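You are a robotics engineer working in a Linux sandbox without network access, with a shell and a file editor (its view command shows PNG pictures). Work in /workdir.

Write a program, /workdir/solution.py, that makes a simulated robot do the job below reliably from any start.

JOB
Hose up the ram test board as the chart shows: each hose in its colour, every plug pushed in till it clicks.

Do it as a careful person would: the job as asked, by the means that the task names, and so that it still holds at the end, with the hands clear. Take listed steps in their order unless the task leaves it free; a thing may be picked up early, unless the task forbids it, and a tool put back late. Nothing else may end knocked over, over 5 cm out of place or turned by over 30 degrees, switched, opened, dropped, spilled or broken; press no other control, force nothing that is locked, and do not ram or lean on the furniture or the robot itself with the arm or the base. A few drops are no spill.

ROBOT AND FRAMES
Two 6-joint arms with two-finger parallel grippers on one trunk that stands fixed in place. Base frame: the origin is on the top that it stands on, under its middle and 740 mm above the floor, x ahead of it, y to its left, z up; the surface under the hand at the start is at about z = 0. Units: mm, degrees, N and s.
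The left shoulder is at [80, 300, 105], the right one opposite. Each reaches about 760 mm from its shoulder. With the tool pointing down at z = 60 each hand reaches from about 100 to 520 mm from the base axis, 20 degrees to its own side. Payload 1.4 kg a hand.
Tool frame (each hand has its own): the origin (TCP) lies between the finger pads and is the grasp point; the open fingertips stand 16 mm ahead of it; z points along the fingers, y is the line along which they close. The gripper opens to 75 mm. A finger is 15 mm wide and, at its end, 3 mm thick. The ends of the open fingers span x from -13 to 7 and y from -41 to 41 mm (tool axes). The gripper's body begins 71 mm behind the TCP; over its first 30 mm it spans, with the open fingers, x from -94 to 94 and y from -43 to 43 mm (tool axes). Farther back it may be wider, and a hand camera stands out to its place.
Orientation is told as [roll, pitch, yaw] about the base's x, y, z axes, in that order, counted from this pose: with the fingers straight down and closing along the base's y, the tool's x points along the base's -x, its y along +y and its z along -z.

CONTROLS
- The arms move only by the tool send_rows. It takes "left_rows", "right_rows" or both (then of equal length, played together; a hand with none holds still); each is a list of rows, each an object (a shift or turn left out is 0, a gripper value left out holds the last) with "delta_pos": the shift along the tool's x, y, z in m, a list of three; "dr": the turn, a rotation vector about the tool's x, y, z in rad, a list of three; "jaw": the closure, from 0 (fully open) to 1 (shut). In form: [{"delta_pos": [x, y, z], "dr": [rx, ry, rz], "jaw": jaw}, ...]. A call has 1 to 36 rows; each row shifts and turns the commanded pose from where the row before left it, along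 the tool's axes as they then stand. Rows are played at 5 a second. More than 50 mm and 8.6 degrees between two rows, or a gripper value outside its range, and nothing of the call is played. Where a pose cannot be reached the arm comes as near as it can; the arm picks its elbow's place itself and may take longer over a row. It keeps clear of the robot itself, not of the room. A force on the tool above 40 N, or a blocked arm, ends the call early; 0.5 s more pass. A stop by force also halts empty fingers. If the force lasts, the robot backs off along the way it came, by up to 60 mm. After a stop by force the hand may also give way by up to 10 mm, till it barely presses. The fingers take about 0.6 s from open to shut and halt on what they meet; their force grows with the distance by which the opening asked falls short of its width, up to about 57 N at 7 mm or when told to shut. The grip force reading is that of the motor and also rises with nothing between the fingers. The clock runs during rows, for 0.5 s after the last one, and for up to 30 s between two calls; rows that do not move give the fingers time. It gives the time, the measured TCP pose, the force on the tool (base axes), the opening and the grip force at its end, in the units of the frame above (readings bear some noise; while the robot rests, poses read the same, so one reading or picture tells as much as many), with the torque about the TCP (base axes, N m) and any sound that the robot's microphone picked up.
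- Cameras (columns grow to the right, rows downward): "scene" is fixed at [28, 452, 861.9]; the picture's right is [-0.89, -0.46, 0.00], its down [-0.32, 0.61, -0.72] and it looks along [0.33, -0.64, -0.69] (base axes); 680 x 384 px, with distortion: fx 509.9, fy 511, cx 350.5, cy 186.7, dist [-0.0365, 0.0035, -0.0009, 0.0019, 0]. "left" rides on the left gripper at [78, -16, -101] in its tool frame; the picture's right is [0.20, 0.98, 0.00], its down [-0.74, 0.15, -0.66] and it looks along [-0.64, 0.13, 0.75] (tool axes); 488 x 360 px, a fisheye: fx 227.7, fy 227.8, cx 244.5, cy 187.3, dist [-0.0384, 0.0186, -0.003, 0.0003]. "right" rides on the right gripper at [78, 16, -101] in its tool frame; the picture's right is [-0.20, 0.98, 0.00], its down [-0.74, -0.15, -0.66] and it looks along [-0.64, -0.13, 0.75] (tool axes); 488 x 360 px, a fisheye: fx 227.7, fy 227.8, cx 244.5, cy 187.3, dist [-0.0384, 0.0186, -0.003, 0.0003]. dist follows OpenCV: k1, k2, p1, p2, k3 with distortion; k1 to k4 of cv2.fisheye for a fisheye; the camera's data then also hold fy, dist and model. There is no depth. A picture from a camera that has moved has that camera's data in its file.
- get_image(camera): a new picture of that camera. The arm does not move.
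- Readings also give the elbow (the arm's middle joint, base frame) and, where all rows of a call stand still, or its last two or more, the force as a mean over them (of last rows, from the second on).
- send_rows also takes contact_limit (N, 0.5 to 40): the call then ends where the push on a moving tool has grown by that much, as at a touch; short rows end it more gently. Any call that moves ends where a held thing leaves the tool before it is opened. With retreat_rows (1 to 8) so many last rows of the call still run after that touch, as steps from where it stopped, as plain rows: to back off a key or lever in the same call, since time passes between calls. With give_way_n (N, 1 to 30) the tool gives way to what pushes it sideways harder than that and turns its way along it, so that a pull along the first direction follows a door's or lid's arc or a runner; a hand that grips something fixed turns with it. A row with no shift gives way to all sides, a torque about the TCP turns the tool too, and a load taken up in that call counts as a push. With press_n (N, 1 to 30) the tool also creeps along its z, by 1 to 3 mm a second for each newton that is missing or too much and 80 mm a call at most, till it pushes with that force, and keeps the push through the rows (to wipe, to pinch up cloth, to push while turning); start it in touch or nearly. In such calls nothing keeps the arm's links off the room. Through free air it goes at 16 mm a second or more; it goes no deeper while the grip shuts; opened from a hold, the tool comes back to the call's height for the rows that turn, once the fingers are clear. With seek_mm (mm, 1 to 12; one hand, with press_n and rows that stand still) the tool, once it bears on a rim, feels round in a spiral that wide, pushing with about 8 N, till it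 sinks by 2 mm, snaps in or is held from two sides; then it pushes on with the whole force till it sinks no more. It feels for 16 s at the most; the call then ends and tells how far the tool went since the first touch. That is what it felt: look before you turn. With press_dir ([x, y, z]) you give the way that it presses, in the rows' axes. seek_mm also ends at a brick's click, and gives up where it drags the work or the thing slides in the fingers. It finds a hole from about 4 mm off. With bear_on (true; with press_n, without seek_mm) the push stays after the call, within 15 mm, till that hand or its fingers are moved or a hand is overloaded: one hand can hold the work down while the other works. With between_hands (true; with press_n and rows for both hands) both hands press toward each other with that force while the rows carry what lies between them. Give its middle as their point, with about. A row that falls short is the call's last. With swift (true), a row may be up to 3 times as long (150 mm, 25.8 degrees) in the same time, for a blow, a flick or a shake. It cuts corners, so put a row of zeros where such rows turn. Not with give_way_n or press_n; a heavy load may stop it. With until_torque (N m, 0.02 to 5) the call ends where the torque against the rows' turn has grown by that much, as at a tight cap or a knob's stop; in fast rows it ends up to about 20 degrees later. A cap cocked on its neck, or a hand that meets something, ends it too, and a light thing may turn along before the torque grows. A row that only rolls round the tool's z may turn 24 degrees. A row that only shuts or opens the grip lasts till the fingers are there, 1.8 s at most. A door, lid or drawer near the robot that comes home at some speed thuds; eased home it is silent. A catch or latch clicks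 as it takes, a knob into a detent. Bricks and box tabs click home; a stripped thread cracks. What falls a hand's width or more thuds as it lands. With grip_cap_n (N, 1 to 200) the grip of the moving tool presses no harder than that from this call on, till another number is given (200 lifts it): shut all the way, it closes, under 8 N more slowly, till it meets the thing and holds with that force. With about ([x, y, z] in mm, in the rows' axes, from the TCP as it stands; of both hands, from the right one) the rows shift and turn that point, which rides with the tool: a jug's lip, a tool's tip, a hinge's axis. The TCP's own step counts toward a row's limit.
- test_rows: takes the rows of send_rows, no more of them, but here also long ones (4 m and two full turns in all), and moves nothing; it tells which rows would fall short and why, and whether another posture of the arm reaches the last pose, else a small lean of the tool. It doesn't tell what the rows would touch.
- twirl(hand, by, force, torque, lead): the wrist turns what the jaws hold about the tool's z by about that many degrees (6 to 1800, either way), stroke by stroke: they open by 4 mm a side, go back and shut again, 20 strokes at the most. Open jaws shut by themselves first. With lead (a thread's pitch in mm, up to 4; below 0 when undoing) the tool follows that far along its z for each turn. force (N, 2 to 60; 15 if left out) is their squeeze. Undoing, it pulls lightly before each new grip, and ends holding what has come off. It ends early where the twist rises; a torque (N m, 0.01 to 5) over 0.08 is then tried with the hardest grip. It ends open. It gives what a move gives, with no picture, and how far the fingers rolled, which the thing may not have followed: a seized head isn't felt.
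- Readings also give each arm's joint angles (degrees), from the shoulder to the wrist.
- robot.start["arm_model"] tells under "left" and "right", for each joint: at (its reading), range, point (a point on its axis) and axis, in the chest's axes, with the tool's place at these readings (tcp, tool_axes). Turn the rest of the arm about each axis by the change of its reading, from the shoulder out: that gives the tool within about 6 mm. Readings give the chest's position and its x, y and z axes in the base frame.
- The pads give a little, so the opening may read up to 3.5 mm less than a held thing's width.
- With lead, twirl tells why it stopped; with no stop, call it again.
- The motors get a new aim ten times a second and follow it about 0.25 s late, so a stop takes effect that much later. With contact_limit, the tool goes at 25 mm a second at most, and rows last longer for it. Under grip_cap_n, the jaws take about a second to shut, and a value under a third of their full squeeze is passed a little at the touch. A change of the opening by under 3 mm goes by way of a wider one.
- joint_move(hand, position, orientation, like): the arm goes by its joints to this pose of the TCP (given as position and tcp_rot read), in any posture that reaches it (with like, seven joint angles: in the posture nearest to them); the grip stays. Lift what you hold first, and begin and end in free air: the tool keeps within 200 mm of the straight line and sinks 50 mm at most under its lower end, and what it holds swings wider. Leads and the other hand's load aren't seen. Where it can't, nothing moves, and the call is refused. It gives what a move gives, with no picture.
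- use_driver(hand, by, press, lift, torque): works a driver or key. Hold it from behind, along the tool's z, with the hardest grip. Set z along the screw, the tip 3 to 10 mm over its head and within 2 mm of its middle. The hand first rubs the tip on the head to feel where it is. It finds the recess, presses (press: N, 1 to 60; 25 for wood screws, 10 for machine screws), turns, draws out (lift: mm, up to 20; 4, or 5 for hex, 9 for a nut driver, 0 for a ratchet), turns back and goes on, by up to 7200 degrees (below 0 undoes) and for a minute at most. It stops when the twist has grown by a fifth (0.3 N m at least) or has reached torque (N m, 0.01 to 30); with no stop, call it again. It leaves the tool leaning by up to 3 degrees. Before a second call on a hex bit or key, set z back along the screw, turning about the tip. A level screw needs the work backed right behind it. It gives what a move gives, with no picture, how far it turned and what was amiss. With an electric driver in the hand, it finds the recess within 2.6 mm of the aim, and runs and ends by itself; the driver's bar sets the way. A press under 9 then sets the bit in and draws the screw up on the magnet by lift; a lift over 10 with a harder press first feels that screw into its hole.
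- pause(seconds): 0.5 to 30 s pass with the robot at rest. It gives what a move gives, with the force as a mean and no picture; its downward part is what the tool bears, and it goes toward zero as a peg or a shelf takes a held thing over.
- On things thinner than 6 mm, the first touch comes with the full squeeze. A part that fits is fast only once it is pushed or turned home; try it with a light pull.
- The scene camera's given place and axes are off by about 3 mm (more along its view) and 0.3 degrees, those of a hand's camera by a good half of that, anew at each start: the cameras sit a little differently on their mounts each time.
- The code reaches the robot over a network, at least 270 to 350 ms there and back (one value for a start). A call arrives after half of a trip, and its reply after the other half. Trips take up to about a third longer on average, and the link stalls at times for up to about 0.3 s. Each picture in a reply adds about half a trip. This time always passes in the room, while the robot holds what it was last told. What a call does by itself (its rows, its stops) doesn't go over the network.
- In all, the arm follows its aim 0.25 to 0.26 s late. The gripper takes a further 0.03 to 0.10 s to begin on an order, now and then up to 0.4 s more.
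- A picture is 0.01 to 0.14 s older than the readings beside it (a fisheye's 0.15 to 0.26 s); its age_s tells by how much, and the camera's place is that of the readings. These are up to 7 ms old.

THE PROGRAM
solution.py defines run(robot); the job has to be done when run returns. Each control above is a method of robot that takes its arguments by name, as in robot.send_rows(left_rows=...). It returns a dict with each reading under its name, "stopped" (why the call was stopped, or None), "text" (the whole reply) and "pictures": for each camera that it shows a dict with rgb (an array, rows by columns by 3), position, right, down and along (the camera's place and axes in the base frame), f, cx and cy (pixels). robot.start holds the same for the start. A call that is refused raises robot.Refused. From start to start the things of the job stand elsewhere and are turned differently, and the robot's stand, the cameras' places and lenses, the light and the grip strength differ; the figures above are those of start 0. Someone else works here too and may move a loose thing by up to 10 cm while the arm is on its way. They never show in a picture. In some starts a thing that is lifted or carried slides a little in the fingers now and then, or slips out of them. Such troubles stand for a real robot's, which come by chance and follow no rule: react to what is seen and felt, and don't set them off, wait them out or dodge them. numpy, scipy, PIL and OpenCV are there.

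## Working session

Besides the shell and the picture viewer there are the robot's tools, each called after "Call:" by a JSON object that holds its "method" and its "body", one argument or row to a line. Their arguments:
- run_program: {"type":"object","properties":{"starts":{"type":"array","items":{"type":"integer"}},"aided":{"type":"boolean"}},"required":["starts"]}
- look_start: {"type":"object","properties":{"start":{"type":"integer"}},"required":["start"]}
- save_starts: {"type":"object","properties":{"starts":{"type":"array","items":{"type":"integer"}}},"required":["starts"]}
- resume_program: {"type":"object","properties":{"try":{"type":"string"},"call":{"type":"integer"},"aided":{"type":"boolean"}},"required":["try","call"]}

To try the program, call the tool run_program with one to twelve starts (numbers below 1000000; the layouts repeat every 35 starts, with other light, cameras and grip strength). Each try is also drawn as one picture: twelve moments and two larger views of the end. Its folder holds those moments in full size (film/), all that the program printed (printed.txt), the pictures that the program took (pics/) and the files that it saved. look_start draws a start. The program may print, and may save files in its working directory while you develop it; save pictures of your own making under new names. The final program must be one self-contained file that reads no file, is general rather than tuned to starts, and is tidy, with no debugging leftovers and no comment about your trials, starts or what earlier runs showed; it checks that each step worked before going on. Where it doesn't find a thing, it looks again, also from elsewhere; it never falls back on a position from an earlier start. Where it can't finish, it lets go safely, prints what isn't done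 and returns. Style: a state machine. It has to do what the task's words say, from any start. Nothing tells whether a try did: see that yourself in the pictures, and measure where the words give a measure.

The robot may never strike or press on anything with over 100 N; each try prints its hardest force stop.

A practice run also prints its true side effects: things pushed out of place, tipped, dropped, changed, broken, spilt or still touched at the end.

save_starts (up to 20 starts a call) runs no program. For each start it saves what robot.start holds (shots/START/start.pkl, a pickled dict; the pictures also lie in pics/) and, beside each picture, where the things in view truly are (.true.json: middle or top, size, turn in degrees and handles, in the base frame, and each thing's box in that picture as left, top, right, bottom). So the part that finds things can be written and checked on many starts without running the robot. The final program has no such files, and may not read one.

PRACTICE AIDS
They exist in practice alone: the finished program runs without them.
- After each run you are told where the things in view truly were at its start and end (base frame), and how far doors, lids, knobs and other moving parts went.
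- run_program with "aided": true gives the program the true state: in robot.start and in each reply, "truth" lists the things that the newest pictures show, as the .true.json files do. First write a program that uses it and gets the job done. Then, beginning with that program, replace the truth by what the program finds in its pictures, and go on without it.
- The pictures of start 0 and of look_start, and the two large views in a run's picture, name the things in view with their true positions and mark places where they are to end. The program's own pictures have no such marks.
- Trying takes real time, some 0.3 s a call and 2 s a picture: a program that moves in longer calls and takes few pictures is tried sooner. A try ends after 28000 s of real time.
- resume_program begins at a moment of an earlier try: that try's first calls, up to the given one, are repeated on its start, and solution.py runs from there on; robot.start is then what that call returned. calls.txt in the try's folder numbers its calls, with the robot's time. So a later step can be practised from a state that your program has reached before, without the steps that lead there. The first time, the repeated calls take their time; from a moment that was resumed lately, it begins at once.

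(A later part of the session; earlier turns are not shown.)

```bash
cd /workdir; cat lib/10_geometry.py lib/40_rig.py
```

```text
from functools import reduce

import cv2
import numpy as np
from scipy.sparse.csgraph import dijkstra
from scipy.spatial.transform import Rotation as Rot

# ---------------------------------------------------------------- geometry (mm, degrees); most of it works on stacks

UP = np.array([0.0, 0.0, 1.0])
TOOL_DOWN = np.diag([-1.0, 1.0, -1.0])
RANDOM = np.random.default_rng(0)


def about(axis, deg):
    """Rotation about the x, y or z axis (0, 1, 2)."""
    a, i, j = np.radians(deg), (axis + 1) % 3, (axis + 2) % 3
    R = np.zeros(np.shape(a) + (3, 3))
    R[..., axis, axis] = 1
    R[..., i, i] = R[..., j, j] = np.cos(a)
    R[..., j, i], R[..., i, j] = np.sin(a), -np.sin(a)
    return R


def turn(vector):
    return cv2.Rodrigues(np.radians(np.asarray(vector, float)))[0]


def rotvec(R):
    return Rot.from_matrix(R).as_rotvec(degrees=True)


def pose(R, p):
    T = np.zeros(np.broadcast_shapes(np.shape(R)[:-2], np.shape(p)[:-1]) + (4, 4))
    T[..., :3, :3], T[..., :3, 3], T[..., 3, 3] = R, p, 1
    return T


def inv(T):
    R = np.swapaxes(T[..., :3, :3], -1, -2)
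    return pose(R, -(R @ T[..., :3, 3:])[..., 0])


def apply(T, points):
    """Points given in the frame T; for a stack of frames, a list of points for each."""
    origin = T[:3, 3] if T.ndim == 2 else T[..., None, :3, 3]
    return np.asarray(points, float) @ np.swapaxes(T[..., :3, :3], -1, -2) + origin


def shifted(T, by):
    return pose(T[..., :3, :3], T[..., :3, 3] + by)


def backed(T, by):
    return shifted(T, -by * T[..., :3, 2])


def nudged(T, step):
    """T turned (first three numbers) and shifted (last three) along its own axes."""
    return T @ pose(turn(step[:3]), step[3:6])


def between(A, B, t):
    return pose(A[:3, :3] @ turn(t * rotvec(A[:3, :3].T @ B[:3, :3])), A[:3, 3] + t * (B[:3, 3] - A[:3, 3]))


def gap(A, B):
    """Distance and angle between two poses."""
    cos = ((A[..., :3, :3] * B[..., :3, :3]).sum((-1, -2)) - 1) / 2
    return norm(A[..., :3, 3] - B[..., :3, 3]), np.degrees(np.arccos(np.clip(cos, -1, 1)))


def norm(v):
    return np.sqrt(dot(v, v))


def dot(a, b):
    return np.einsum('...i,...i', a, b)


def unit(v):
    v = np.asarray(v, float)
    return v / np.maximum(norm(v), 1e-9)[..., None]


def heading(v):
    return np.degrees(np.arctan2(v[..., 1], v[..., 0]))


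def toward(deg):
    return about(2, deg)[..., 0]


def wrap(deg):
    return (deg + 180) % 360 - 180


def spread(low, high, n):
    return RANDOM.uniform(low, high, (n, *np.shape(low)))


def sphere(n):
    """Directions spread evenly all round."""
    z = np.linspace(-1, 1, n)[:, None]
    return toward(137.508 * np.arange(n)) * np.sqrt(1 - z * z) + z * UP


def facing(yaw, lean, roll=0.0):
    """Tool axes with the fingers leaning forward from straight down, toward the heading yaw."""
    return about(2, yaw) @ about(1, -lean) @ TOOL_DOWN @ about(2, roll)


def jacobian(f, x, step):
    y = f(x)
    return y, np.array([(f(x + step * e) - y) / step for e in np.eye(len(x))]).T


# ---------------------------------------------------------------- arm kinematics

SIDE = {'left': -1.0, 'right': 1.0}
OTHER = {'left': 'right', 'right': 'left'}
LOW = np.array([-148.0, -88.0, 20.0, -88.0, 2.0, -118.0])
HIGH = np.array([173.0, 118.0, 175.0, 88.0, 178.0, 118.0])
UPPER_ARM, FOREARM, WRIST_LINK = 264.0, np.array([245.0, 0.0, 60.0]), 74.0
FLANGE = np.array([[0.0, 0.0, 1.0], [0.0, 1.0, 0.0], [-1.0, 0.0, 0.0]])
WRIST_TO_TCP = np.array([44.0, 0.0, 166.3])


def foot(hand):
    return np.array([60.0, -300.0 * SIDE[hand], 105.0])


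def chain(hand, q):
    """The places of shoulder, elbow and the two wrist joints, their axes, and the tool's pose."""
    s, q = SIDE[hand], np.moveaxis(np.asarray(q, float), -1, 0)
    R = about(2, s * q[0])
    across, shoulder = R[..., 1], foot(hand) + 20 * R[..., 0]
    R = R @ about(1, q[1])
    elbow = shoulder + UPPER_ARM * R[..., 2]
    R = R @ about(1, q[2] - 90)
    bend = elbow + R @ FOREARM
    R = R @ about(1, q[3])
    wrist, swing = bend + WRIST_LINK * R[..., 0], -s * R[..., 2]
    R = R @ about(2, -s * (q[4] - 90)) @ about(0, s * q[5]) @ FLANGE
    return (np.stack([shoulder, elbow, bend, wrist], -2), np.stack([across, across, across, swing], -2),
            pose(R, wrist + R @ WRIST_TO_TCP))


def forward(hand, q):
    return chain(hand, q)[2]


def inverse(hand, T):
    """Joint angles for a tool pose; where it is out of reach, the elbow's lies beyond its range."""
    s, R = SIDE[hand], T[..., :3, :3]
    wrist = T[..., :3, 3] - R @ WRIST_TO_TCP - foot(hand)
    base = heading(wrist)
    M = about(2, -base) @ R @ FLANGE.T
    swing = np.arcsin(np.clip(M[..., 1, 0], -1, 1))
    dip, roll = np.arctan2(-M[..., 2, 0], M[..., 0, 0]), np.arctan2(-M[..., 1, 2], M[..., 1, 1])
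    r, z = norm(wrist[..., :2]) - 20 - WRIST_LINK * np.cos(dip), wrist[..., 2] + WRIST_LINK * np.sin(dip)
    a, b, d = UPPER_ARM, norm(FOREARM), np.hypot(r, z)
    lift = np.arctan2(r, z) - np.arccos(np.clip((a * a + d * d - b * b) / (2 * a * d), -1, 1))
    elbow = np.arccos(np.clip((d * d - a * a - b * b) / (2 * a * b), -1, 1)) + np.arctan2(FOREARM[2], FOREARM[0])
    return np.degrees(np.stack([s * np.radians(base), lift, elbow, dip - lift - elbow + np.pi / 2,
                                np.pi / 2 - s * swing, s * roll], -1))


def slack(q):
    """How far the joint nearest to an end of its range is from it."""
    return np.minimum(q - LOW, HIGH - q).min(-1)


def gravity_torques(hand, q):
    """Rough load (N m) on the four joints that gravity bends."""
    joints, axes, T = chain(hand, q)
    shoulder, elbow, bend, wrist = np.moveaxis(joints, -2, 0)
    centres = np.stack([(shoulder + elbow) / 2, (elbow + bend) / 2, wrist, wrist + 10 * T[..., :3, 2],
                        wrist + T[..., :3, :3] @ [5, 0, 75]], -2)
    carried = np.triu(np.tile([1.4, 1.0, 0.45, 0.4, 0.7], (4, 1)))
    levers = carried @ centres - carried.sum(1)[:, None] * joints
    return 9.81e-3 * (levers[..., 0] * axes[..., 1] - levers[..., 1] * axes[..., 0])


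# ---------------------------------------------------------------- cameras

class Picture:
    """A picture with its lens model; T is the camera's pose (right, down, along)."""

    def __init__(self, data):
        self.rgb = data['rgb']
        self.f, self.centre = np.array([data['f'], data['fy']]), np.array([data['cx'], data['cy']])
        self.k, self.fisheye = np.array(data['dist'], float), data['model'] == 'fisheye'
        u, _, vt = np.linalg.svd(np.array([data['right'], data['down'], data['along']], float).T)
        self.T = pose(u @ vt, data['position'])

    def project(self, points, T=None):
        T = self.T if T is None else T
        d, k = (np.asarray(points, float) - T[:3, 3]) @ T[:3, :3], self.k
        x, y, z = d[..., 0], d[..., 1], d[..., 2]
        if self.fisheye:
            r = np.maximum(np.hypot(x, y), 1e-9)
            angle = np.arctan2(r, z)
            a2 = angle * angle
            g = angle * (1 + a2 * (k[0] + a2 * (k[1] + a2 * (k[2] + a2 * k[3])))) / r
            u, v = x * g, y * g
        else:
            z = np.maximum(z, 1e-3)
            a, b = x / z, y / z
            r2 = a * a + b * b
            g = 1 + r2 * (k[0] + r2 * (k[1] + r2 * k[4]))
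            u = a * g + 2 * k[2] * a * b + k[3] * (r2 + 2 * a * a)
            v = b * g + k[2] * (r2 + 2 * b * b) + 2 * k[3] * a * b
        return np.stack([u, v], -1) * self.f + self.centre

    def rays(self, pixels):
        m, k = (np.asarray(pixels, float) - self.centre) / self.f, self.k
        if self.fisheye:
            r = np.maximum(norm(m), 1e-9)
            angle = r
            for _ in range(8):
                a2 = angle * angle
                angle = r / (1 + a2 * (k[0] + a2 * (k[1] + a2 * (k[2] + a2 * k[3]))))
            d = np.concatenate([m * (np.sin(angle) / r)[..., None], np.cos(angle)[..., None]], -1)
        else:
            m = cv2.undistortPoints(m.reshape(-1, 1, 2), np.eye(3), k).reshape(m.shape)
            d = unit(np.concatenate([m, np.ones(m.shape[:-1] + (1,))], -1))
        return d @ self.T[:3, :3].T

    def on_level(self, pixels, z):
        """Where the rays through these pixels meet the level z."""
        d, eye = self.rays(pixels), self.T[:3, 3]
        return eye + d * ((z - eye[2]) / np.minimum(d[..., 2], -1e-3))[..., None]

    def sample(self, points, image=None, T=None):
        """The picture's values (or those of an image of its size) at a grid of points in the room."""
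        uv = self.project(points, T).astype(np.float32)
        image = self.rgb.astype(np.float32) if image is None else image
        return cv2.remap(image, uv[..., 0], uv[..., 1], cv2.INTER_LINEAR)


def level_grid(centre, half_x, half_y, step):
    x, y = np.meshgrid(np.arange(-half_x, half_x + 1e-6, step), np.arange(-half_y, half_y + 1e-6, step), indexing='ij')
    return np.stack([x, y, np.zeros_like(x)], -1) + centre



# ---------------------------------------------------------------- moving the arms

SHAKE = np.outer([1, -1, 0.7, -0.7, 0.45, -0.45, 0.2, 0], [0.7, 0.8, 0.8, 1.0, 1.0, 1.2])
REST = np.array([-35.0, -30.0, 125.0, 45.0, 90.0, 0.0])
LEVERS = np.array([1, 1, 0.8, 0.6, 0.5, 0.4])
HOSE_GRIP, PLUG_GRIP, MORE_THAN_PLUG = 2.0, 10.0, 17.8


class Setback(Exception):
    """A step could not be planned, or did not do what it should."""


def effort(hand, a, b):
    """How many rows at full speed it takes from the joint angles a to b, if these are near each other."""
    distance, angle = gap(forward(hand, a), forward(hand, b))
    return np.maximum(np.maximum(distance / 42, angle / 7.5), np.abs(b - a).max(-1) / 11)


def timed(knots, pace=1.0, ramp=2):
    """Each hand's joint angles, row by row, along its knots; the speed rises and falls smoothly over ramp rows."""
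    knots = {hand: np.concatenate([np.linspace(a, b, 8, endpoint=False) for a, b in zip(k, k[1:])] + [k[-1:]])
             for hand, k in knots.items()}
    ends = np.cumsum(np.r_[0, np.max([effort(hand, k[:-1], k[1:]) for hand, k in knots.items()], 0) + 1e-6])
    count = int(np.ceil(max(ends[-1] + ramp, min(ends[-1] / pace + ramp, 36), 2 * ramp)))
    t = np.arange(count) + 0.5
    s = np.cumsum(np.sin(np.pi / 2 * np.minimum(np.minimum(t, count - t) / ramp, 1)) ** 2)
    return {hand: np.array([np.interp(s / s[-1], ends / ends[-1], joint) for joint in k.T]).T for hand, k in knots.items()}


class Arm:
    """One arm, addressed in true joint angles and poses: the survey's errors are taken off each command."""

    def __init__(self, rig, hand):
        self.rig, self.hand = rig, hand
        self.aim = self.joints()
        self.doubt = 25.0
        self.grip, self.sure = None, True
        self.resting = False
        self.barred = np.full((1, 6), 999.0)

    def reading(self, name):
        return self.rig.state[f'{self.hand}_{name}']

    def joints(self):
        return np.delete(self.reading('joint angles'), 2)

    def true(self, q):
        return q + self.rig.survey.error(self.hand, q)

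    def goal(self):
        """The true joint angles that the arm is told to hold."""
        return self.true(self.aim)

    def tool(self):
        return forward(self.hand, self.true(self.joints()))

    def rows(self, path):
        """The rows that lead through these true joint angles, and the commanded angles after each."""
        aims = path - self.rig.survey.error(self.hand, path - self.rig.survey.error(self.hand, path))
        poses = forward(self.hand, np.vstack([self.aim, aims]))
        return [{'delta_pos': (D[:3, 3] / 1000).tolist(), 'dr': np.radians(rotvec(D[:3, :3])).tolist()}
                for D in inv(poses[:-1]) @ poses[1:]], aims

    def move(self, *poses, pace=1.0, ramp=2, shake=0.0, **options):
        """A straight move through the poses; a dying shake at its end works the joints through their friction."""
        poses = [forward(self.hand, self.goal()), *poses]
        knots = inverse(self.hand, np.array([poses[0]] + [between(a, b, t) for a, b in zip(poses, poses[1:])
                                                          for t in (1 / 3, 2 / 3, 1)]))
        if slack(knots[1:]).min() < min(-1, slack(knots[0]) - 1):
            raise Setback('a pose is out of reach')
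        path = timed({self.hand: knots}, pace, ramp)[self.hand]
        self.rig.play({self.hand: np.vstack([path, path[-1] + shake * SHAKE]) if shake else path}, **options)

    def settle(self, tool, **options):
        """Goes to a pose as exactly as the joints allow; returns by how much the command has to lie off it."""
        bias = np.zeros(3)
        for attempt in range(3):
            self.move(shifted(tool, bias), pace=0.5, shake=0.7 if attempt else 1.0, **options)
            miss = tool[:3, 3] - self.tool()[:3, 3]
            if norm(miss) < 1.3 or attempt == 2:
                break
            bias += 0.7 * miss
        return bias

    def jaws(self, opening):
        """Opens the fingers so wide, or shuts them; returns the opening that they come to."""
        if opening:
            self.grip = None
        self.rig.play({self.hand: np.tile(self.goal(), (3, 1))}, opening=opening)
        return self.reading('opening')

    def press(self, direction, force, radius):
        """Feels for the hole under the held plug and pushes it in; tells whether it clicked."""
        reply = self.rig.take(self.rig.robot.send_rows(
            **{f'{self.hand}_rows': [{}] * 3}, press_n=force, seek_mm=radius,
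            press_dir=(direction @ forward(self.hand, self.goal())[:3, :3]).tolist()))
        self.aim = self.joints()
        return 'snap' in str(reply.get('heard'))


class Rig:
    """The robot's two arms and their cameras, with the means to plan their moves."""

    def __init__(self, robot):
        self.robot, self.state = robot, robot.start
        self.arms = {hand: Arm(self, hand) for hand in SIDE}
        self.survey = Survey({hand: inv(forward(hand, arm.joints())) @ Picture(robot.start['pictures'][hand]).T
                              for hand, arm in self.arms.items()})
        self.room = Room(self.survey)
        self.woods = {hand: [] for hand in SIDE}
        self.dangling = self.drift = self.anchor = None

    def take(self, reply):
        self.state = reply
        return reply

    def check_grips(self):
        for hand, arm in self.arms.items():
            if arm.grip is not None and arm.reading('opening') < HOSE_GRIP:
                arm.grip = None
                raise Setback(f'the plug has slipped from the {hand} hand')
            if arm.grip is not None and arm.reading('opening') < PLUG_GRIP and arm.sure:
                arm.grip, arm.sure = backed(arm.grip, 25), False
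                raise Setback(f'the plug has slid through the {hand} hand')

    def play(self, paths, opening=None, **options):
        """Plays paths of true joint angles together."""
        plans = {hand: self.arms[hand].rows(path) for hand, path in paths.items()}
        if opening is not None:
            for rows, _ in plans.values():
                rows[0]['jaw'] = float(1 - opening / OPENING)
        for i in range(0, min(map(len, paths.values())), 36):
            reply = self.take(self.robot.send_rows(
                **{f'{hand}_rows': rows[i:i + 36] for hand, (rows, _) in plans.items()}, **options))
            barred = [hand for hand in paths if any(key.startswith(f'{hand} hand out of reach') for key in reply)]
            stopped = reply['stopped'] or barred
            for hand, (_, aims) in plans.items():
                arm = self.arms[hand]
                arm.aim, arm.resting = arm.joints() if stopped else aims[i:i + 36][-1], False
                if hand in barred:
                    arm.barred = np.vstack([arm.barred, arm.goal()])
            self.check_grips()
            if stopped:
                raise Setback('a move was cut short')

    def pause(self, seconds):
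        self.take(self.robot.pause(seconds=seconds))
        self.check_grips()

    def look(self, hand, reach=12):
        """A new picture from a hand, with the best estimate of its true pose."""
        picture = Picture(self.robot.get_image(camera=hand)['pictures'][hand])
        picture.hand, picture.q = hand, inverse(hand, picture.T @ inv(self.survey.mounts[hand]))
        picture.ports = self.survey.learn(hand, picture.q, picture, self.room.free, reach)
        self.woods[hand] += [wood for wood in [wood_colour(picture.rgb)] if wood is not None]
        picture.shares = shares(picture.rgb * (WOOD / np.median(self.woods[hand] or [WOOD], 0)))
        picture.arms = [arm_balls(h, arm.true(arm.joints()), arm.reading('opening'))[:2] for h, arm in self.arms.items()]
        return picture

    def crowding(self, joints, extra=0.0, opening=None, reaching=False, alone=False):
        """How tight these stacks of joint angles are, by hand: 0 is roomy, and at 1 something touches.

        A hand that is reaching may touch the hanging hose; one that is alone minds neither that nor the other arm."""
        worst, shapes, ends = 0.0, {}, []
        for hand, arm in self.arms.items():
            width = opening if hand in joints and opening and arm.grip is None else arm.reading('opening')
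            shapes[hand] = arm_balls(hand, joints.get(hand, arm.goal()), width)
            if arm.grip is not None:
                ends.append(shapes[hand][3] @ arm.grip)
        for hand, q in joints.items():
            (centres, radii, room, _), (others, other_radii, _, _) = shapes[hand], shapes[OTHER[hand]]
            room = room + extra + self.arms[hand].doubt
            moving, size = centres[..., :-2, :], radii[:-2]
            own = ball_distance(centres[..., :HAND, :], centres[..., HAND + NEAR_LINKS + 1:, :], radii[HAND + NEAR_LINKS + 1:])
            tight = [1 - (self.room.hard(moving) - size) / room[:-2], (55 + extra / 2 - own + radii[:HAND]) / 23,
                     0.9 - norm((q[..., None, :] - self.arms[hand].barred) * LEVERS) / 25]
            if not alone:
                tight.append(1 - (ball_distance(moving, others, other_radii) - size - 8) / (room[:-2] + 10))
            pushed = np.maximum(8 + extra - self.room.soft(moving) + size, 0).sum(-1)
            yielding = (0.62 + extra / 40) * pushed / (pushed + 20 + 2 * extra)
            worst = reduce(np.maximum, [t.max(-1) for t in tight] + [(10 - slack(q)) / 8, yielding], worst)
        if alone:
            return worst
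        if self.anchor:
            ends.append(pose(np.eye(3), self.survey.port(self.anchor) - PIN_LENGTH * UP))
        if len(ends) == 2:
            return np.maximum(worst, (norm(along(ends[0], 77) - along(ends[1], 77)) - 200) / 60)
        if ends and not self.anchor and any(self.arms[hand].grip is not None for hand in joints):
            worst = np.maximum(worst, np.minimum((ends[0][..., 2, 0] + 0.2) / 0.45, 0.95))  # or the hose falls over the hand
        if ends and self.dangling:
            hose = hanging(ends[0], self.drift)[1]
            (mine, my_radii, _, _), (others, other_radii, _, _) = shapes[self.dangling], shapes[OTHER[self.dangling]]
            distances = [] if reaching else [ball_distance(hose, others, other_radii)]
            if self.dangling in joints:
                distances += [self.room.hard(hose), self.room.soft(hose),
                              ball_distance(hose, mine[..., FINGERS:, :], my_radii[FINGERS:]) + 20]
            worst = reduce(np.maximum, [np.minimum(0.8 - d.min(-1) / 50, 0.98) for d in distances], worst)
        return worst

    def choose(self, poses, cost, limit=0.7, **options):
        """The index of the cheapest candidate with room. Poses go by hand, candidate and the steps of a candidate."""
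        joints = {hand: inverse(hand, T if T.ndim == 4 else T[:, None]) for hand, T in poses.items()}
        order = np.flatnonzero(np.min([slack(q).min(1) for q in joints.values()], 0) > 10 - 8 * limit)
        order, best, lowest = order[np.argsort(cost[order])], None, np.inf
        for i in range(0, len(order), 60):
            part = order[i:i + 60]
            if cost[part[0]] >= lowest:
                break
            tight = self.crowding({hand: q[part] for hand, q in joints.items()}, **options).max(1)
            total = np.where(tight < limit, cost[part] + 10 * tight ** 2, np.inf)
            if total.min() < lowest:
                best, lowest = part[total.argmin()], total.min()
        return best, lowest

    def route(self, goals):
        """Waypoints from the present joint angles to the goals: the best way through a lazily checked random roadmap."""
        hands = list(goals)
        ends = np.array([[self.arms[h].goal() for h in hands], [goals[h] for h in hands]])

        def tight(nodes, extra=15.0):
            return self.crowding({h: nodes[:, i] for i, h in enumerate(hands)}, extra)

        def line(i, j):
            return np.linspace(nodes[i], nodes[j], int(lengths[i, j] / 2) + 3)

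        escapes = [[inverse(h, shifted(backed(T, back), rise * UP)) for h, T in zip(hands, map(forward, hands, end))]
                   for end in ends for rise, back in ((50, 0), (110, 0), (0, 70), (70, 70), (150, 70))]
        noise = RANDOM.normal([0, -8, -5, 0, 0, 0], [15, 15, 20, 25, 20, 20], (500, len(hands), 6))
        nodes = np.concatenate([escapes, ends[0] + spread(-0.1, 1.1, 500)[:, None, None] * (ends[1] - ends[0])
                                + noise * spread(0.2, 1.3, 500)[:, None, None]])
        nodes = np.concatenate([ends, nodes[np.argsort(np.maximum(tight(nodes), 0.4), kind='stable')[:45]]])
        lengths = norm(((nodes[:, None] - nodes) * LEVERS).reshape(len(nodes), len(nodes), -1))
        costs, checked = lengths + 25, set()
        while True:
            before = dijkstra(costs, indices=1, return_predecessors=True)[1]
            way = [0]
            while way[-1] != 1:
                way.append(before[way[-1]])
            fresh = [edge for edge in zip(way, way[1:]) if edge not in checked]
            if not fresh:
                break
            for i, j in fresh:
                costs[i, j] = costs[j, i] = costs[i, j] + 500 * (tight(line(i, j)) ** 6).sum()
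                checked |= {(i, j), (j, i)}
        if max(tight(line(i, j), 0).max() for i, j in zip(way, way[1:])) > max(1, tight(ends, 0).max() + 0.2):
            raise Setback('there is no free way for the arm')
        return [dict(zip(hands, nodes[i])) for i in way]

    def travel(self, goals, shake=0.0, opening=None):
        """Takes the arms to true joint angles, round whatever is in the way, and gently if they hold a hose."""
        way = self.route(goals)
        loaded = any(self.arms[hand].grip is not None for hand in goals)
        legs = [timed({hand: np.array([a[hand], b[hand]]) for hand in goals}, *((0.7, 9) if loaded else (1.0, 2)))
                for a, b in zip(way, way[1:])]
        if shake:
            legs.append({hand: q + shake * SHAKE for hand, q in goals.items()})
        while legs:
            paths = legs.pop(0)
            while legs and sum(len(p[hand]) for hand in list(goals)[:1] for p in (paths, legs[0])) <= 36:
                paths = {hand: np.vstack([paths[hand], more]) for hand, more in legs.pop(0).items()}
            self.play(paths, opening)

    def rest(self, hand):
        """Folds an arm out of the other one's way."""
        if not self.arms[hand].resting:
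            joints = REST + spread(-1, 1, 3000).reshape(-1, 6) * [50, 35, 35, 35, 0, 0]
            best, _ = self.choose({hand: forward(hand, joints)}, norm(joints - REST) / 25, limit=1.0, extra=15.0)
            if best is None:
                raise Setback('there is no place to rest')
            self.travel({hand: joints[best]})
            self.arms[hand].resting = True

    def viewpoints(self, hand, targets, near, far, count=4000):
        """Random tool poses within reach that show one of the targets, and their cameras' poses."""
        R = facing(spread(-150, 150, count), spread(-30, 75, count), spread(-40, 40, count))
        sight = (R @ unit(spread([-0.45, -0.35, 1], [-0.1, 0.35, 1], count))[..., None])[..., 0]
        eyes = RANDOM.choice(np.atleast_2d(targets), count) - sight * spread(near, far, count)[:, None]
        tools = pose(R, eyes - R @ self.survey.mount(hand)[:3, 3])
        tools = tools[slack(inverse(hand, tools)) > 8]
        return tools, tools @ self.survey.mount(hand)

    def shows(self, hand, cameras, points):
        """Which of the points lie in each camera's picture, clear of its hand."""
        d = unit(apply(inv(cameras), points))
        in_tool = d @ self.survey.mount(hand)[:3, :3].T
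        return (d[..., 2] > 0.56) & (d[..., 1] > -0.95 * d[..., 2]) & (-in_tool[..., 0] < 0.6 * in_tool[..., 2])

    def detour(self, hand, tools):
        """A cost for the way from here to each of these poses."""
        return norm((inverse(hand, tools) - self.arms[hand].goal()) * LEVERS) / 100

    def view(self, hand, tools, cost, reach=12, shake=0.0):
        """A picture from the best of these tool poses."""
        best, _ = self.choose({hand: tools}, cost + self.detour(hand, tools), limit=0.5, extra=8.0)
        if best is None:
            raise Setback('there is no place to look from')
        self.travel({hand: inverse(hand, tools[best])}, shake)
        return self.look(hand, reach)
```

```bash
cd /workdir; cat lib/20_survey.py lib/30_room.py
```

```text
# ---------------------------------------------------------------- the board, and the arms' true poses

PORT_HEIGHT = 43.0
PORTS = {'NOSE1': (55, 107), 'TAIL1': (55, 27), 'TAIL2': (55, -27), 'NOSE2': (55, -107), 'OUT': (-55, 145),
         'P': (-55, 55), 'A1': (-55, 13), 'B1': (-55, -29), 'A2': (-55, -71), 'B2': (-55, -113)}
PORT_POINTS = np.array([[x, y, PORT_HEIGHT] for x, y in PORTS.values()])


def ring_kernel(inner, outer, step):
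    n = int(14 / step)
    r = np.hypot(*np.mgrid[-n:n + 1, -n:n + 1]) * step
    k = np.clip((r - inner) / step + 0.5, 0, 1) * np.clip((outer - r) / step + 0.5, 0, 1)
    return (k / k.sum()).astype(np.float32)


def find_rings(picture, T, grid):
    """Centres of the brass rings of free ports on a level grid, as seen from the camera pose T."""
    step = norm(grid[0, 1] - grid[0, 0])
    im = picture.sample(grid, T=T)
    yellow = ((im[..., 0] + im[..., 1]) / 2 - im[..., 2]) / (cv2.blur(im.mean(2), (int(25 / step),) * 2) + 25)

    def mean(image, inner, outer):
        return cv2.filter2D(image, -1, ring_kernel(inner, outer, step))

    ring, hole = mean(yellow, 4.2, 7.8), mean(yellow, -1, 3)
    score = ring - 0.25 * hole - 0.75 * mean(yellow, 10, 13)
    clutter = np.sqrt(np.maximum(mean(yellow ** 2, 10.5, 13) - mean(yellow, 10.5, 13) ** 2, 0))
    peaks = (score == cv2.dilate(score, np.ones((11, 11)))) & (score - clutter > 0.04) & (ring - hole > 0.01)
    i, j = np.array(np.nonzero(peaks[1:-1, 1:-1])) + 1
    centres = grid[i, j]
    for before, after, axis in ((score[i - 1, j], score[i + 1, j], grid[1, 0] - grid[0, 0]),
                                (score[i, j - 1], score[i, j + 1], grid[0, 1] - grid[0, 0])):
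        centres = centres + np.outer((before - after) / np.minimum(before - 2 * score[i, j] + after, -1e-9) / 2, axis)
    return centres


def match_rings(rings, ports, reach):
    """For each port the ring that it is in the best near-rigid fit (or -1), and the fit's score."""
    seen, model = rings[:, 0] + 1j * rings[:, 1], ports[:, 0] + 1j * ports[:, 1]
    pairs = np.argwhere(np.abs(seen[:, None] - model) < reach)
    best, match = 0.0, np.full(len(ports), -1)
    for n, (i, j) in enumerate(pairs):
        for k, l in pairs[:n]:
            scale = (seen[i] - seen[k]) / (model[j] - model[l]) if j != l else 0
            if abs(scale - 1) < 0.2:
                d = np.abs(((model - model[j]) * scale + seen[i])[:, None] - seen)
                score = np.exp(-(d.min(1) / 7) ** 2).sum() - 0.3 * abs(seen[i] - model[j]) / reach
                if score > best:
                    best, match = score, np.where(d.min(1) < 9, d.argmin(1), -1)
    return match, best


class Survey:
    """Kalman estimate of the board's place and of each arm's joint offsets, sag and camera mount."""

    BOARD, SAG = slice(0, 3), slice(3, 7)
    JOINTS = {'left': slice(7, 13), 'right': slice(19, 25)}
    MOUNT = {'left': slice(13, 19), 'right': slice(25, 31)}
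    WOBBLE = np.array([0.2] * 3 + [0.7] * 3)

    def __init__(self, mounts):
        self.mounts = mounts
        self.x = np.r_[300, -120, 0, 0.1, 0.15, 0.3, 0.8, np.zeros(24)]
        self.x[self.JOINTS['left']] = self.x[self.JOINTS['right']] = [0, -0.5, -0.5, 0, 0, 0]
        self.P = np.diag(np.r_[200, 200, 2, 0.03, 0.05, 0.15, 0.3, np.tile([1.5] * 6 + [0.2] * 3 + [1.5] * 3, 2)] ** 2)

    def board(self, x=None):
        bx, by, yaw = (self.x if x is None else x)[self.BOARD]
        return pose(about(2, yaw), [bx, by, 0])

    def port(self, name):
        return apply(self.board(), [*PORTS[name], PORT_HEIGHT])

    def error(self, hand, q, x=None):
        """By how much the true joint angles exceed their readings q."""
        x = self.x if x is None else x
        return x[self.JOINTS[hand]] + (x[self.SAG] * gravity_torques(hand, q)) @ np.eye(6)[1:5]

    def mount(self, hand, x=None):
        return nudged(self.mounts[hand], (self.x if x is None else x)[self.MOUNT[hand]])

    def camera(self, hand, q, x=None):
        return forward(hand, q + self.error(hand, q, x)) @ self.mount(hand, x)

    def learn(self, hand, q, picture, free, reach):
        """Finds the free ports in a hand's picture, learns from them and sets the picture's true pose."""
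        picture.T = self.camera(hand, q)
        ports = apply(self.board(), PORT_POINTS[free])
        grid = apply(self.board(), level_grid(UP * PORT_HEIGHT, 70 + reach, 160 + reach, 1.0))
        rings = find_rings(picture, picture.T, grid)
        match, score = match_rings(rings, ports, reach)
        if score < (5.2 if reach > 100 else 3.5 if reach > 20 else 1.5):
            return 0
        x = np.r_[self.x, np.zeros(6)]
        P = np.diag(np.r_[np.zeros(len(self.x)), self.WOBBLE ** 2])
        P[:-6, :-6] = self.P
        prior, T = x.copy(), picture.T
        if reach > 100:
            x[:2] += (rings[match] - ports)[match >= 0, :2].mean(0)
        for final in (False, False, True):
            points, pixels = PORT_POINTS[free][match >= 0], picture.project(rings[match[match >= 0]], T).ravel()

            def predict(v):
                return picture.project(apply(self.board(v), points), nudged(self.camera(hand, q, v), v[-6:])).ravel()

            y, H = jacobian(predict, x, 0.01)
            noise = np.eye(len(y)) * (0.35 if final else 0.8) ** 2
            gain = P @ H.T @ np.linalg.inv(H @ P @ H.T + noise)
            x = prior + gain @ (pixels - y - H @ (prior - x))
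            T = nudged(self.camera(hand, q, x), x[-6:])
            if not final:
                grid = apply(self.board(x), level_grid(UP * PORT_HEIGHT, 75, 165, 1.0))
                rings = find_rings(picture, T, grid)
                if len(rings) < 2:
                    return 0
                d = norm(apply(self.board(x), PORT_POINTS[free])[:, None] - rings)
                match = np.where(d.min(1) < 2.5, d.argmin(1), -1)
                if (match >= 0).sum() < 2:
                    return 0
        if np.sqrt(np.mean((predict(x) - pixels) ** 2)) > 1.0 or np.abs(x[-6:] / self.WOBBLE).max() > 4:
            return 0
        self.x, self.P, picture.T = x[:-6], (P - gain @ H @ P)[:-6, :-6], T
        self.wobble = x[-6:]
        return len(points)



# ---------------------------------------------------------------- shapes: hands, arms, hoses and what is in the way

HOSE_LENGTH, PLUG_LENGTH, PLUG_RADIUS, PIN_LENGTH = 290.0, 42.0, 7.5, 8.0
OPENING = 75.0

# Balls as x, y, z, radius and the room that they want; a finger's y counts from its pad.
FINGER = np.array([[x, r - 0.5, z, r, room] for z, r, room, xs in (
    (14, 2, 2, (2, -8)), (4, 4.5, 3, (1, -9, -18)), (-12, 8.5, 5, (-3, -17, -30)), (-32, 13.5, 7, (-8, -28, -46)),
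    (-48, 14, 9, (-10, -35, -58, -80))) for x in xs])
PALM = np.array([[x, y, -70, 19, 10] for x in (-14, -45, -77) for y in (-31, 0, 31)]
                + [[-44, 0, z, 30, 12] for z in (-105, -140)]
                + [[25, 5, -120, 11, 10], [55, 10, -115, 11, 10], [85, 16, -110, 18, 10]], float)
LINK_RADII = np.array([38, 35, 35, 40, 36, 36, 36, 40, 55, 42, 42, 42, 50, 50], float)
FINGERS, HAND, NEAR_LINKS = 2 * len(FINGER), 2 * len(FINGER) + len(PALM), 4

# Boxes in the board's frame, as two corners: its plate and blocks, then the wall and the neighbours.
BLOCKS = np.array([[[-97, -180, -50], [97, 180, 10]], [[29, -178, 0], [71, 178, 44]],
                   [[-81, -134, 0], [-39, 76, 44]], [[-39, -110, 0], [-12, 10, 38]], [[-88, 124, 0], [-35, 164, 44]]], float)
AROUND = np.array([[[325, -2000, 0], [900, 2000, 900]], [[-130, 540, 0], [900, 2000, 70]],
                   [[110, 480, 0], [900, 2000, 300]], [[-50, -2000, 0], [900, -500, 900]]], float)
CHART, CHART_SLOPE = np.array([[120, -218, -50], [400, 218, 270]], float), 0.45
TRUNK = np.array([[0, 0, 20, 60], [0, 0, 55, 58], [0, 0, 90, 52]] + [[-0.3 * s, 0, 120 + s, 36] for s in range(0, 500, 35)])


def arm_balls(hand, q, opening):
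    """Centres, radii and wanted room of the balls that stand for an arm, and its tool's pose."""
    joints, axes, T = chain(hand, q)
    shoulder, elbow, bend, wrist = np.moveaxis(joints, -2, 0)
    motor, base = -SIDE[hand] * axes[..., 3, :], foot(hand) + 0 * wrist
    crook = 45 * np.cross(unit(bend - elbow), axes[..., 0, :])
    links = [wrist, wrist + 35 * motor, wrist + 62 * motor, bend]
    links += [bend + t * (elbow - bend) + t * crook for t in (0.2, 0.4, 0.6, 0.8)]
    links += [elbow + t * (shoulder - elbow) for t in (0, 0.25, 0.5, 0.75)] + [base, base - 54 * UP]
    finger = FINGER + [0, opening / 2, 0, 0, 0]
    parts = np.concatenate([finger, finger * [1, -1, 1, 1, 1], PALM * [1, SIDE[hand], 1, 1, 1]])
    return (np.concatenate([apply(T, parts[:, :3]), np.stack(links, -2)], -2), np.r_[parts[:, 3], LINK_RADII],
            np.r_[parts[:, 4], np.full(len(links), 15.0)], T)


def box_distance(points, box):
    d = np.abs(points - box.mean(0)) - (box[1] - box[0]) / 2
    return norm(np.maximum(d, 0)) + np.minimum(np.maximum(np.maximum(d[..., 0], d[..., 1]), d[..., 2]), 0)


def ball_distance(points, centres, radii):
    """From each point to the nearest of the balls."""
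    a, b = points.astype(np.float32), centres.astype(np.float32)
    squares = dot(a, a)[..., None] + dot(b, b)[..., None, :] - 2 * a @ np.swapaxes(b, -1, -2)
    return (np.sqrt(np.maximum(squares, 0)) - np.asarray(radii, np.float32)).min(-1)


def along(plug, s):
    """The point on a plug's axis s behind its tip. A plug's pose has its origin at the tip and z toward the hose."""
    return plug[..., :3, 3] + s * plug[..., :3, 2]


def leaning(plug):
    """The way that a hose leaves a held plug: it is bent somewhat away from the hand, along the plug's x."""
    return unit(plug[..., :3, 2] + 0.35 * plug[..., :3, 0])


def hanging(plug, drift=None):
    """The tip of the far plug of a hose that dangles from this one, and points along that hose.

    Drift is how far that tip was seen to be off its usual place: outward, sideways and up."""
    lean = leaning(plug)
    rise, rises = np.degrees(np.arcsin(np.clip(lean[..., 2], -1, 1))), [-90, -65, -20, 10, 40, 70]
    out, drop = np.interp(rise, rises, [0, 60, 110, 128, 136, 132]), np.interp(rise, rises, [353, 338, 300, 268, 235, 205])
    offset = np.stack([out, 0 * out, -drop], -1) + (0 if drift is None else drift)
    tip = along(plug, 21) + (about(2, heading(lean)) @ offset[..., None])[..., 0]
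    knots = np.stack([along(plug, PLUG_LENGTH), along(plug, PLUG_LENGTH) + 90 * lean, tip + 220 * UP, tip], -2)
    t = np.linspace(0.15, 1, 14)[:, None]
    return tip, np.hstack([(1 - t) ** 3, 3 * t * (1 - t) ** 2, 3 * t * t * (1 - t), t ** 3]) @ knots


def arch(a, b):
    """Points along a hose that stands between the ports at a and b."""
    t = np.linspace(0, np.pi, 25)[:, None]
    height = 2 * HOSE_LENGTH / np.pi - norm(b - a) / 2 - 4
    return (a + b) / 2 + np.cos(t) * (a - b) / 2 + UP * (PLUG_LENGTH - PIN_LENGTH + height * np.sin(t))


class Room:
    """The things that stand still: table, board, chart, the robot's trunk and the hoses that are in."""

    def __init__(self, survey):
        self.survey, self.chart = survey, CHART * [1, 3, 1]
        self.links, self.free = [], np.ones(len(PORTS), bool)

    def board_found(self):
        self.chart = CHART

    def occupy(self, port, taken=True):
        self.free[list(PORTS).index(port)] = not taken

    def to_chart(self, points):
        p = apply(inv(self.survey.board()), points)
        return 0.91 * box_distance(p - CHART_SLOPE * p[..., 2:] * [1, 0, 0], self.chart)

    def hard(self, points):
        """Distance from the nearest hard thing."""
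        p, d = apply(inv(self.survey.board()), points), self.to_chart(points)
        for box in (*BLOCKS, *AROUND):
            d = np.minimum(d, box_distance(p, box))
        d = np.minimum(np.minimum(d, points[..., 2]), ball_distance(points, TRUNK[:, :3], TRUNK[:, 3]))
        if not self.free.all():
            plugs = PORT_POINTS[~self.free][:, None] + np.outer([7, 17, 27], UP)
            d = np.minimum(d, ball_distance(p, plugs.reshape(-1, 3), PLUG_RADIUS))
        return d

    def resting(self, points):
        """These points, each at the height of the axis of a plug that lies there on the table or the board."""
        p, z = apply(inv(self.survey.board()), points)[..., :2], 0.0
        for low, high in BLOCKS:
            z = np.maximum(z, high[2] * ((p > low[:2]) & (p < high[:2])).all(-1))
        return points * [1, 1, 0] + np.multiply.outer(z + PLUG_RADIUS, UP)

    def arches(self):
        return np.reshape([arch(*map(self.survey.port, link)) for link in self.links], (-1, 3))

    def soft(self, points):
        """Distance from the nearest hose that is in."""
        return ball_distance(points, self.arches(), 4.0) if self.links else np.full(points.shape[:-1], 999.0)

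    def cuts(self, points, ends, balls):
        """Whether the lines from near these points to their ends pass through a hard thing or one of the balls."""
        line = (points + 18 * unit(ends - points))[..., None, :]
        line = line + np.linspace(0, 1, 30)[:, None] ** 1.5 * (ends[..., None, :] - line)
        return (np.minimum(ball_distance(line, *balls), np.where(line[..., 2] > 12, self.hard(line), 9)) < 1).any(-1)
```

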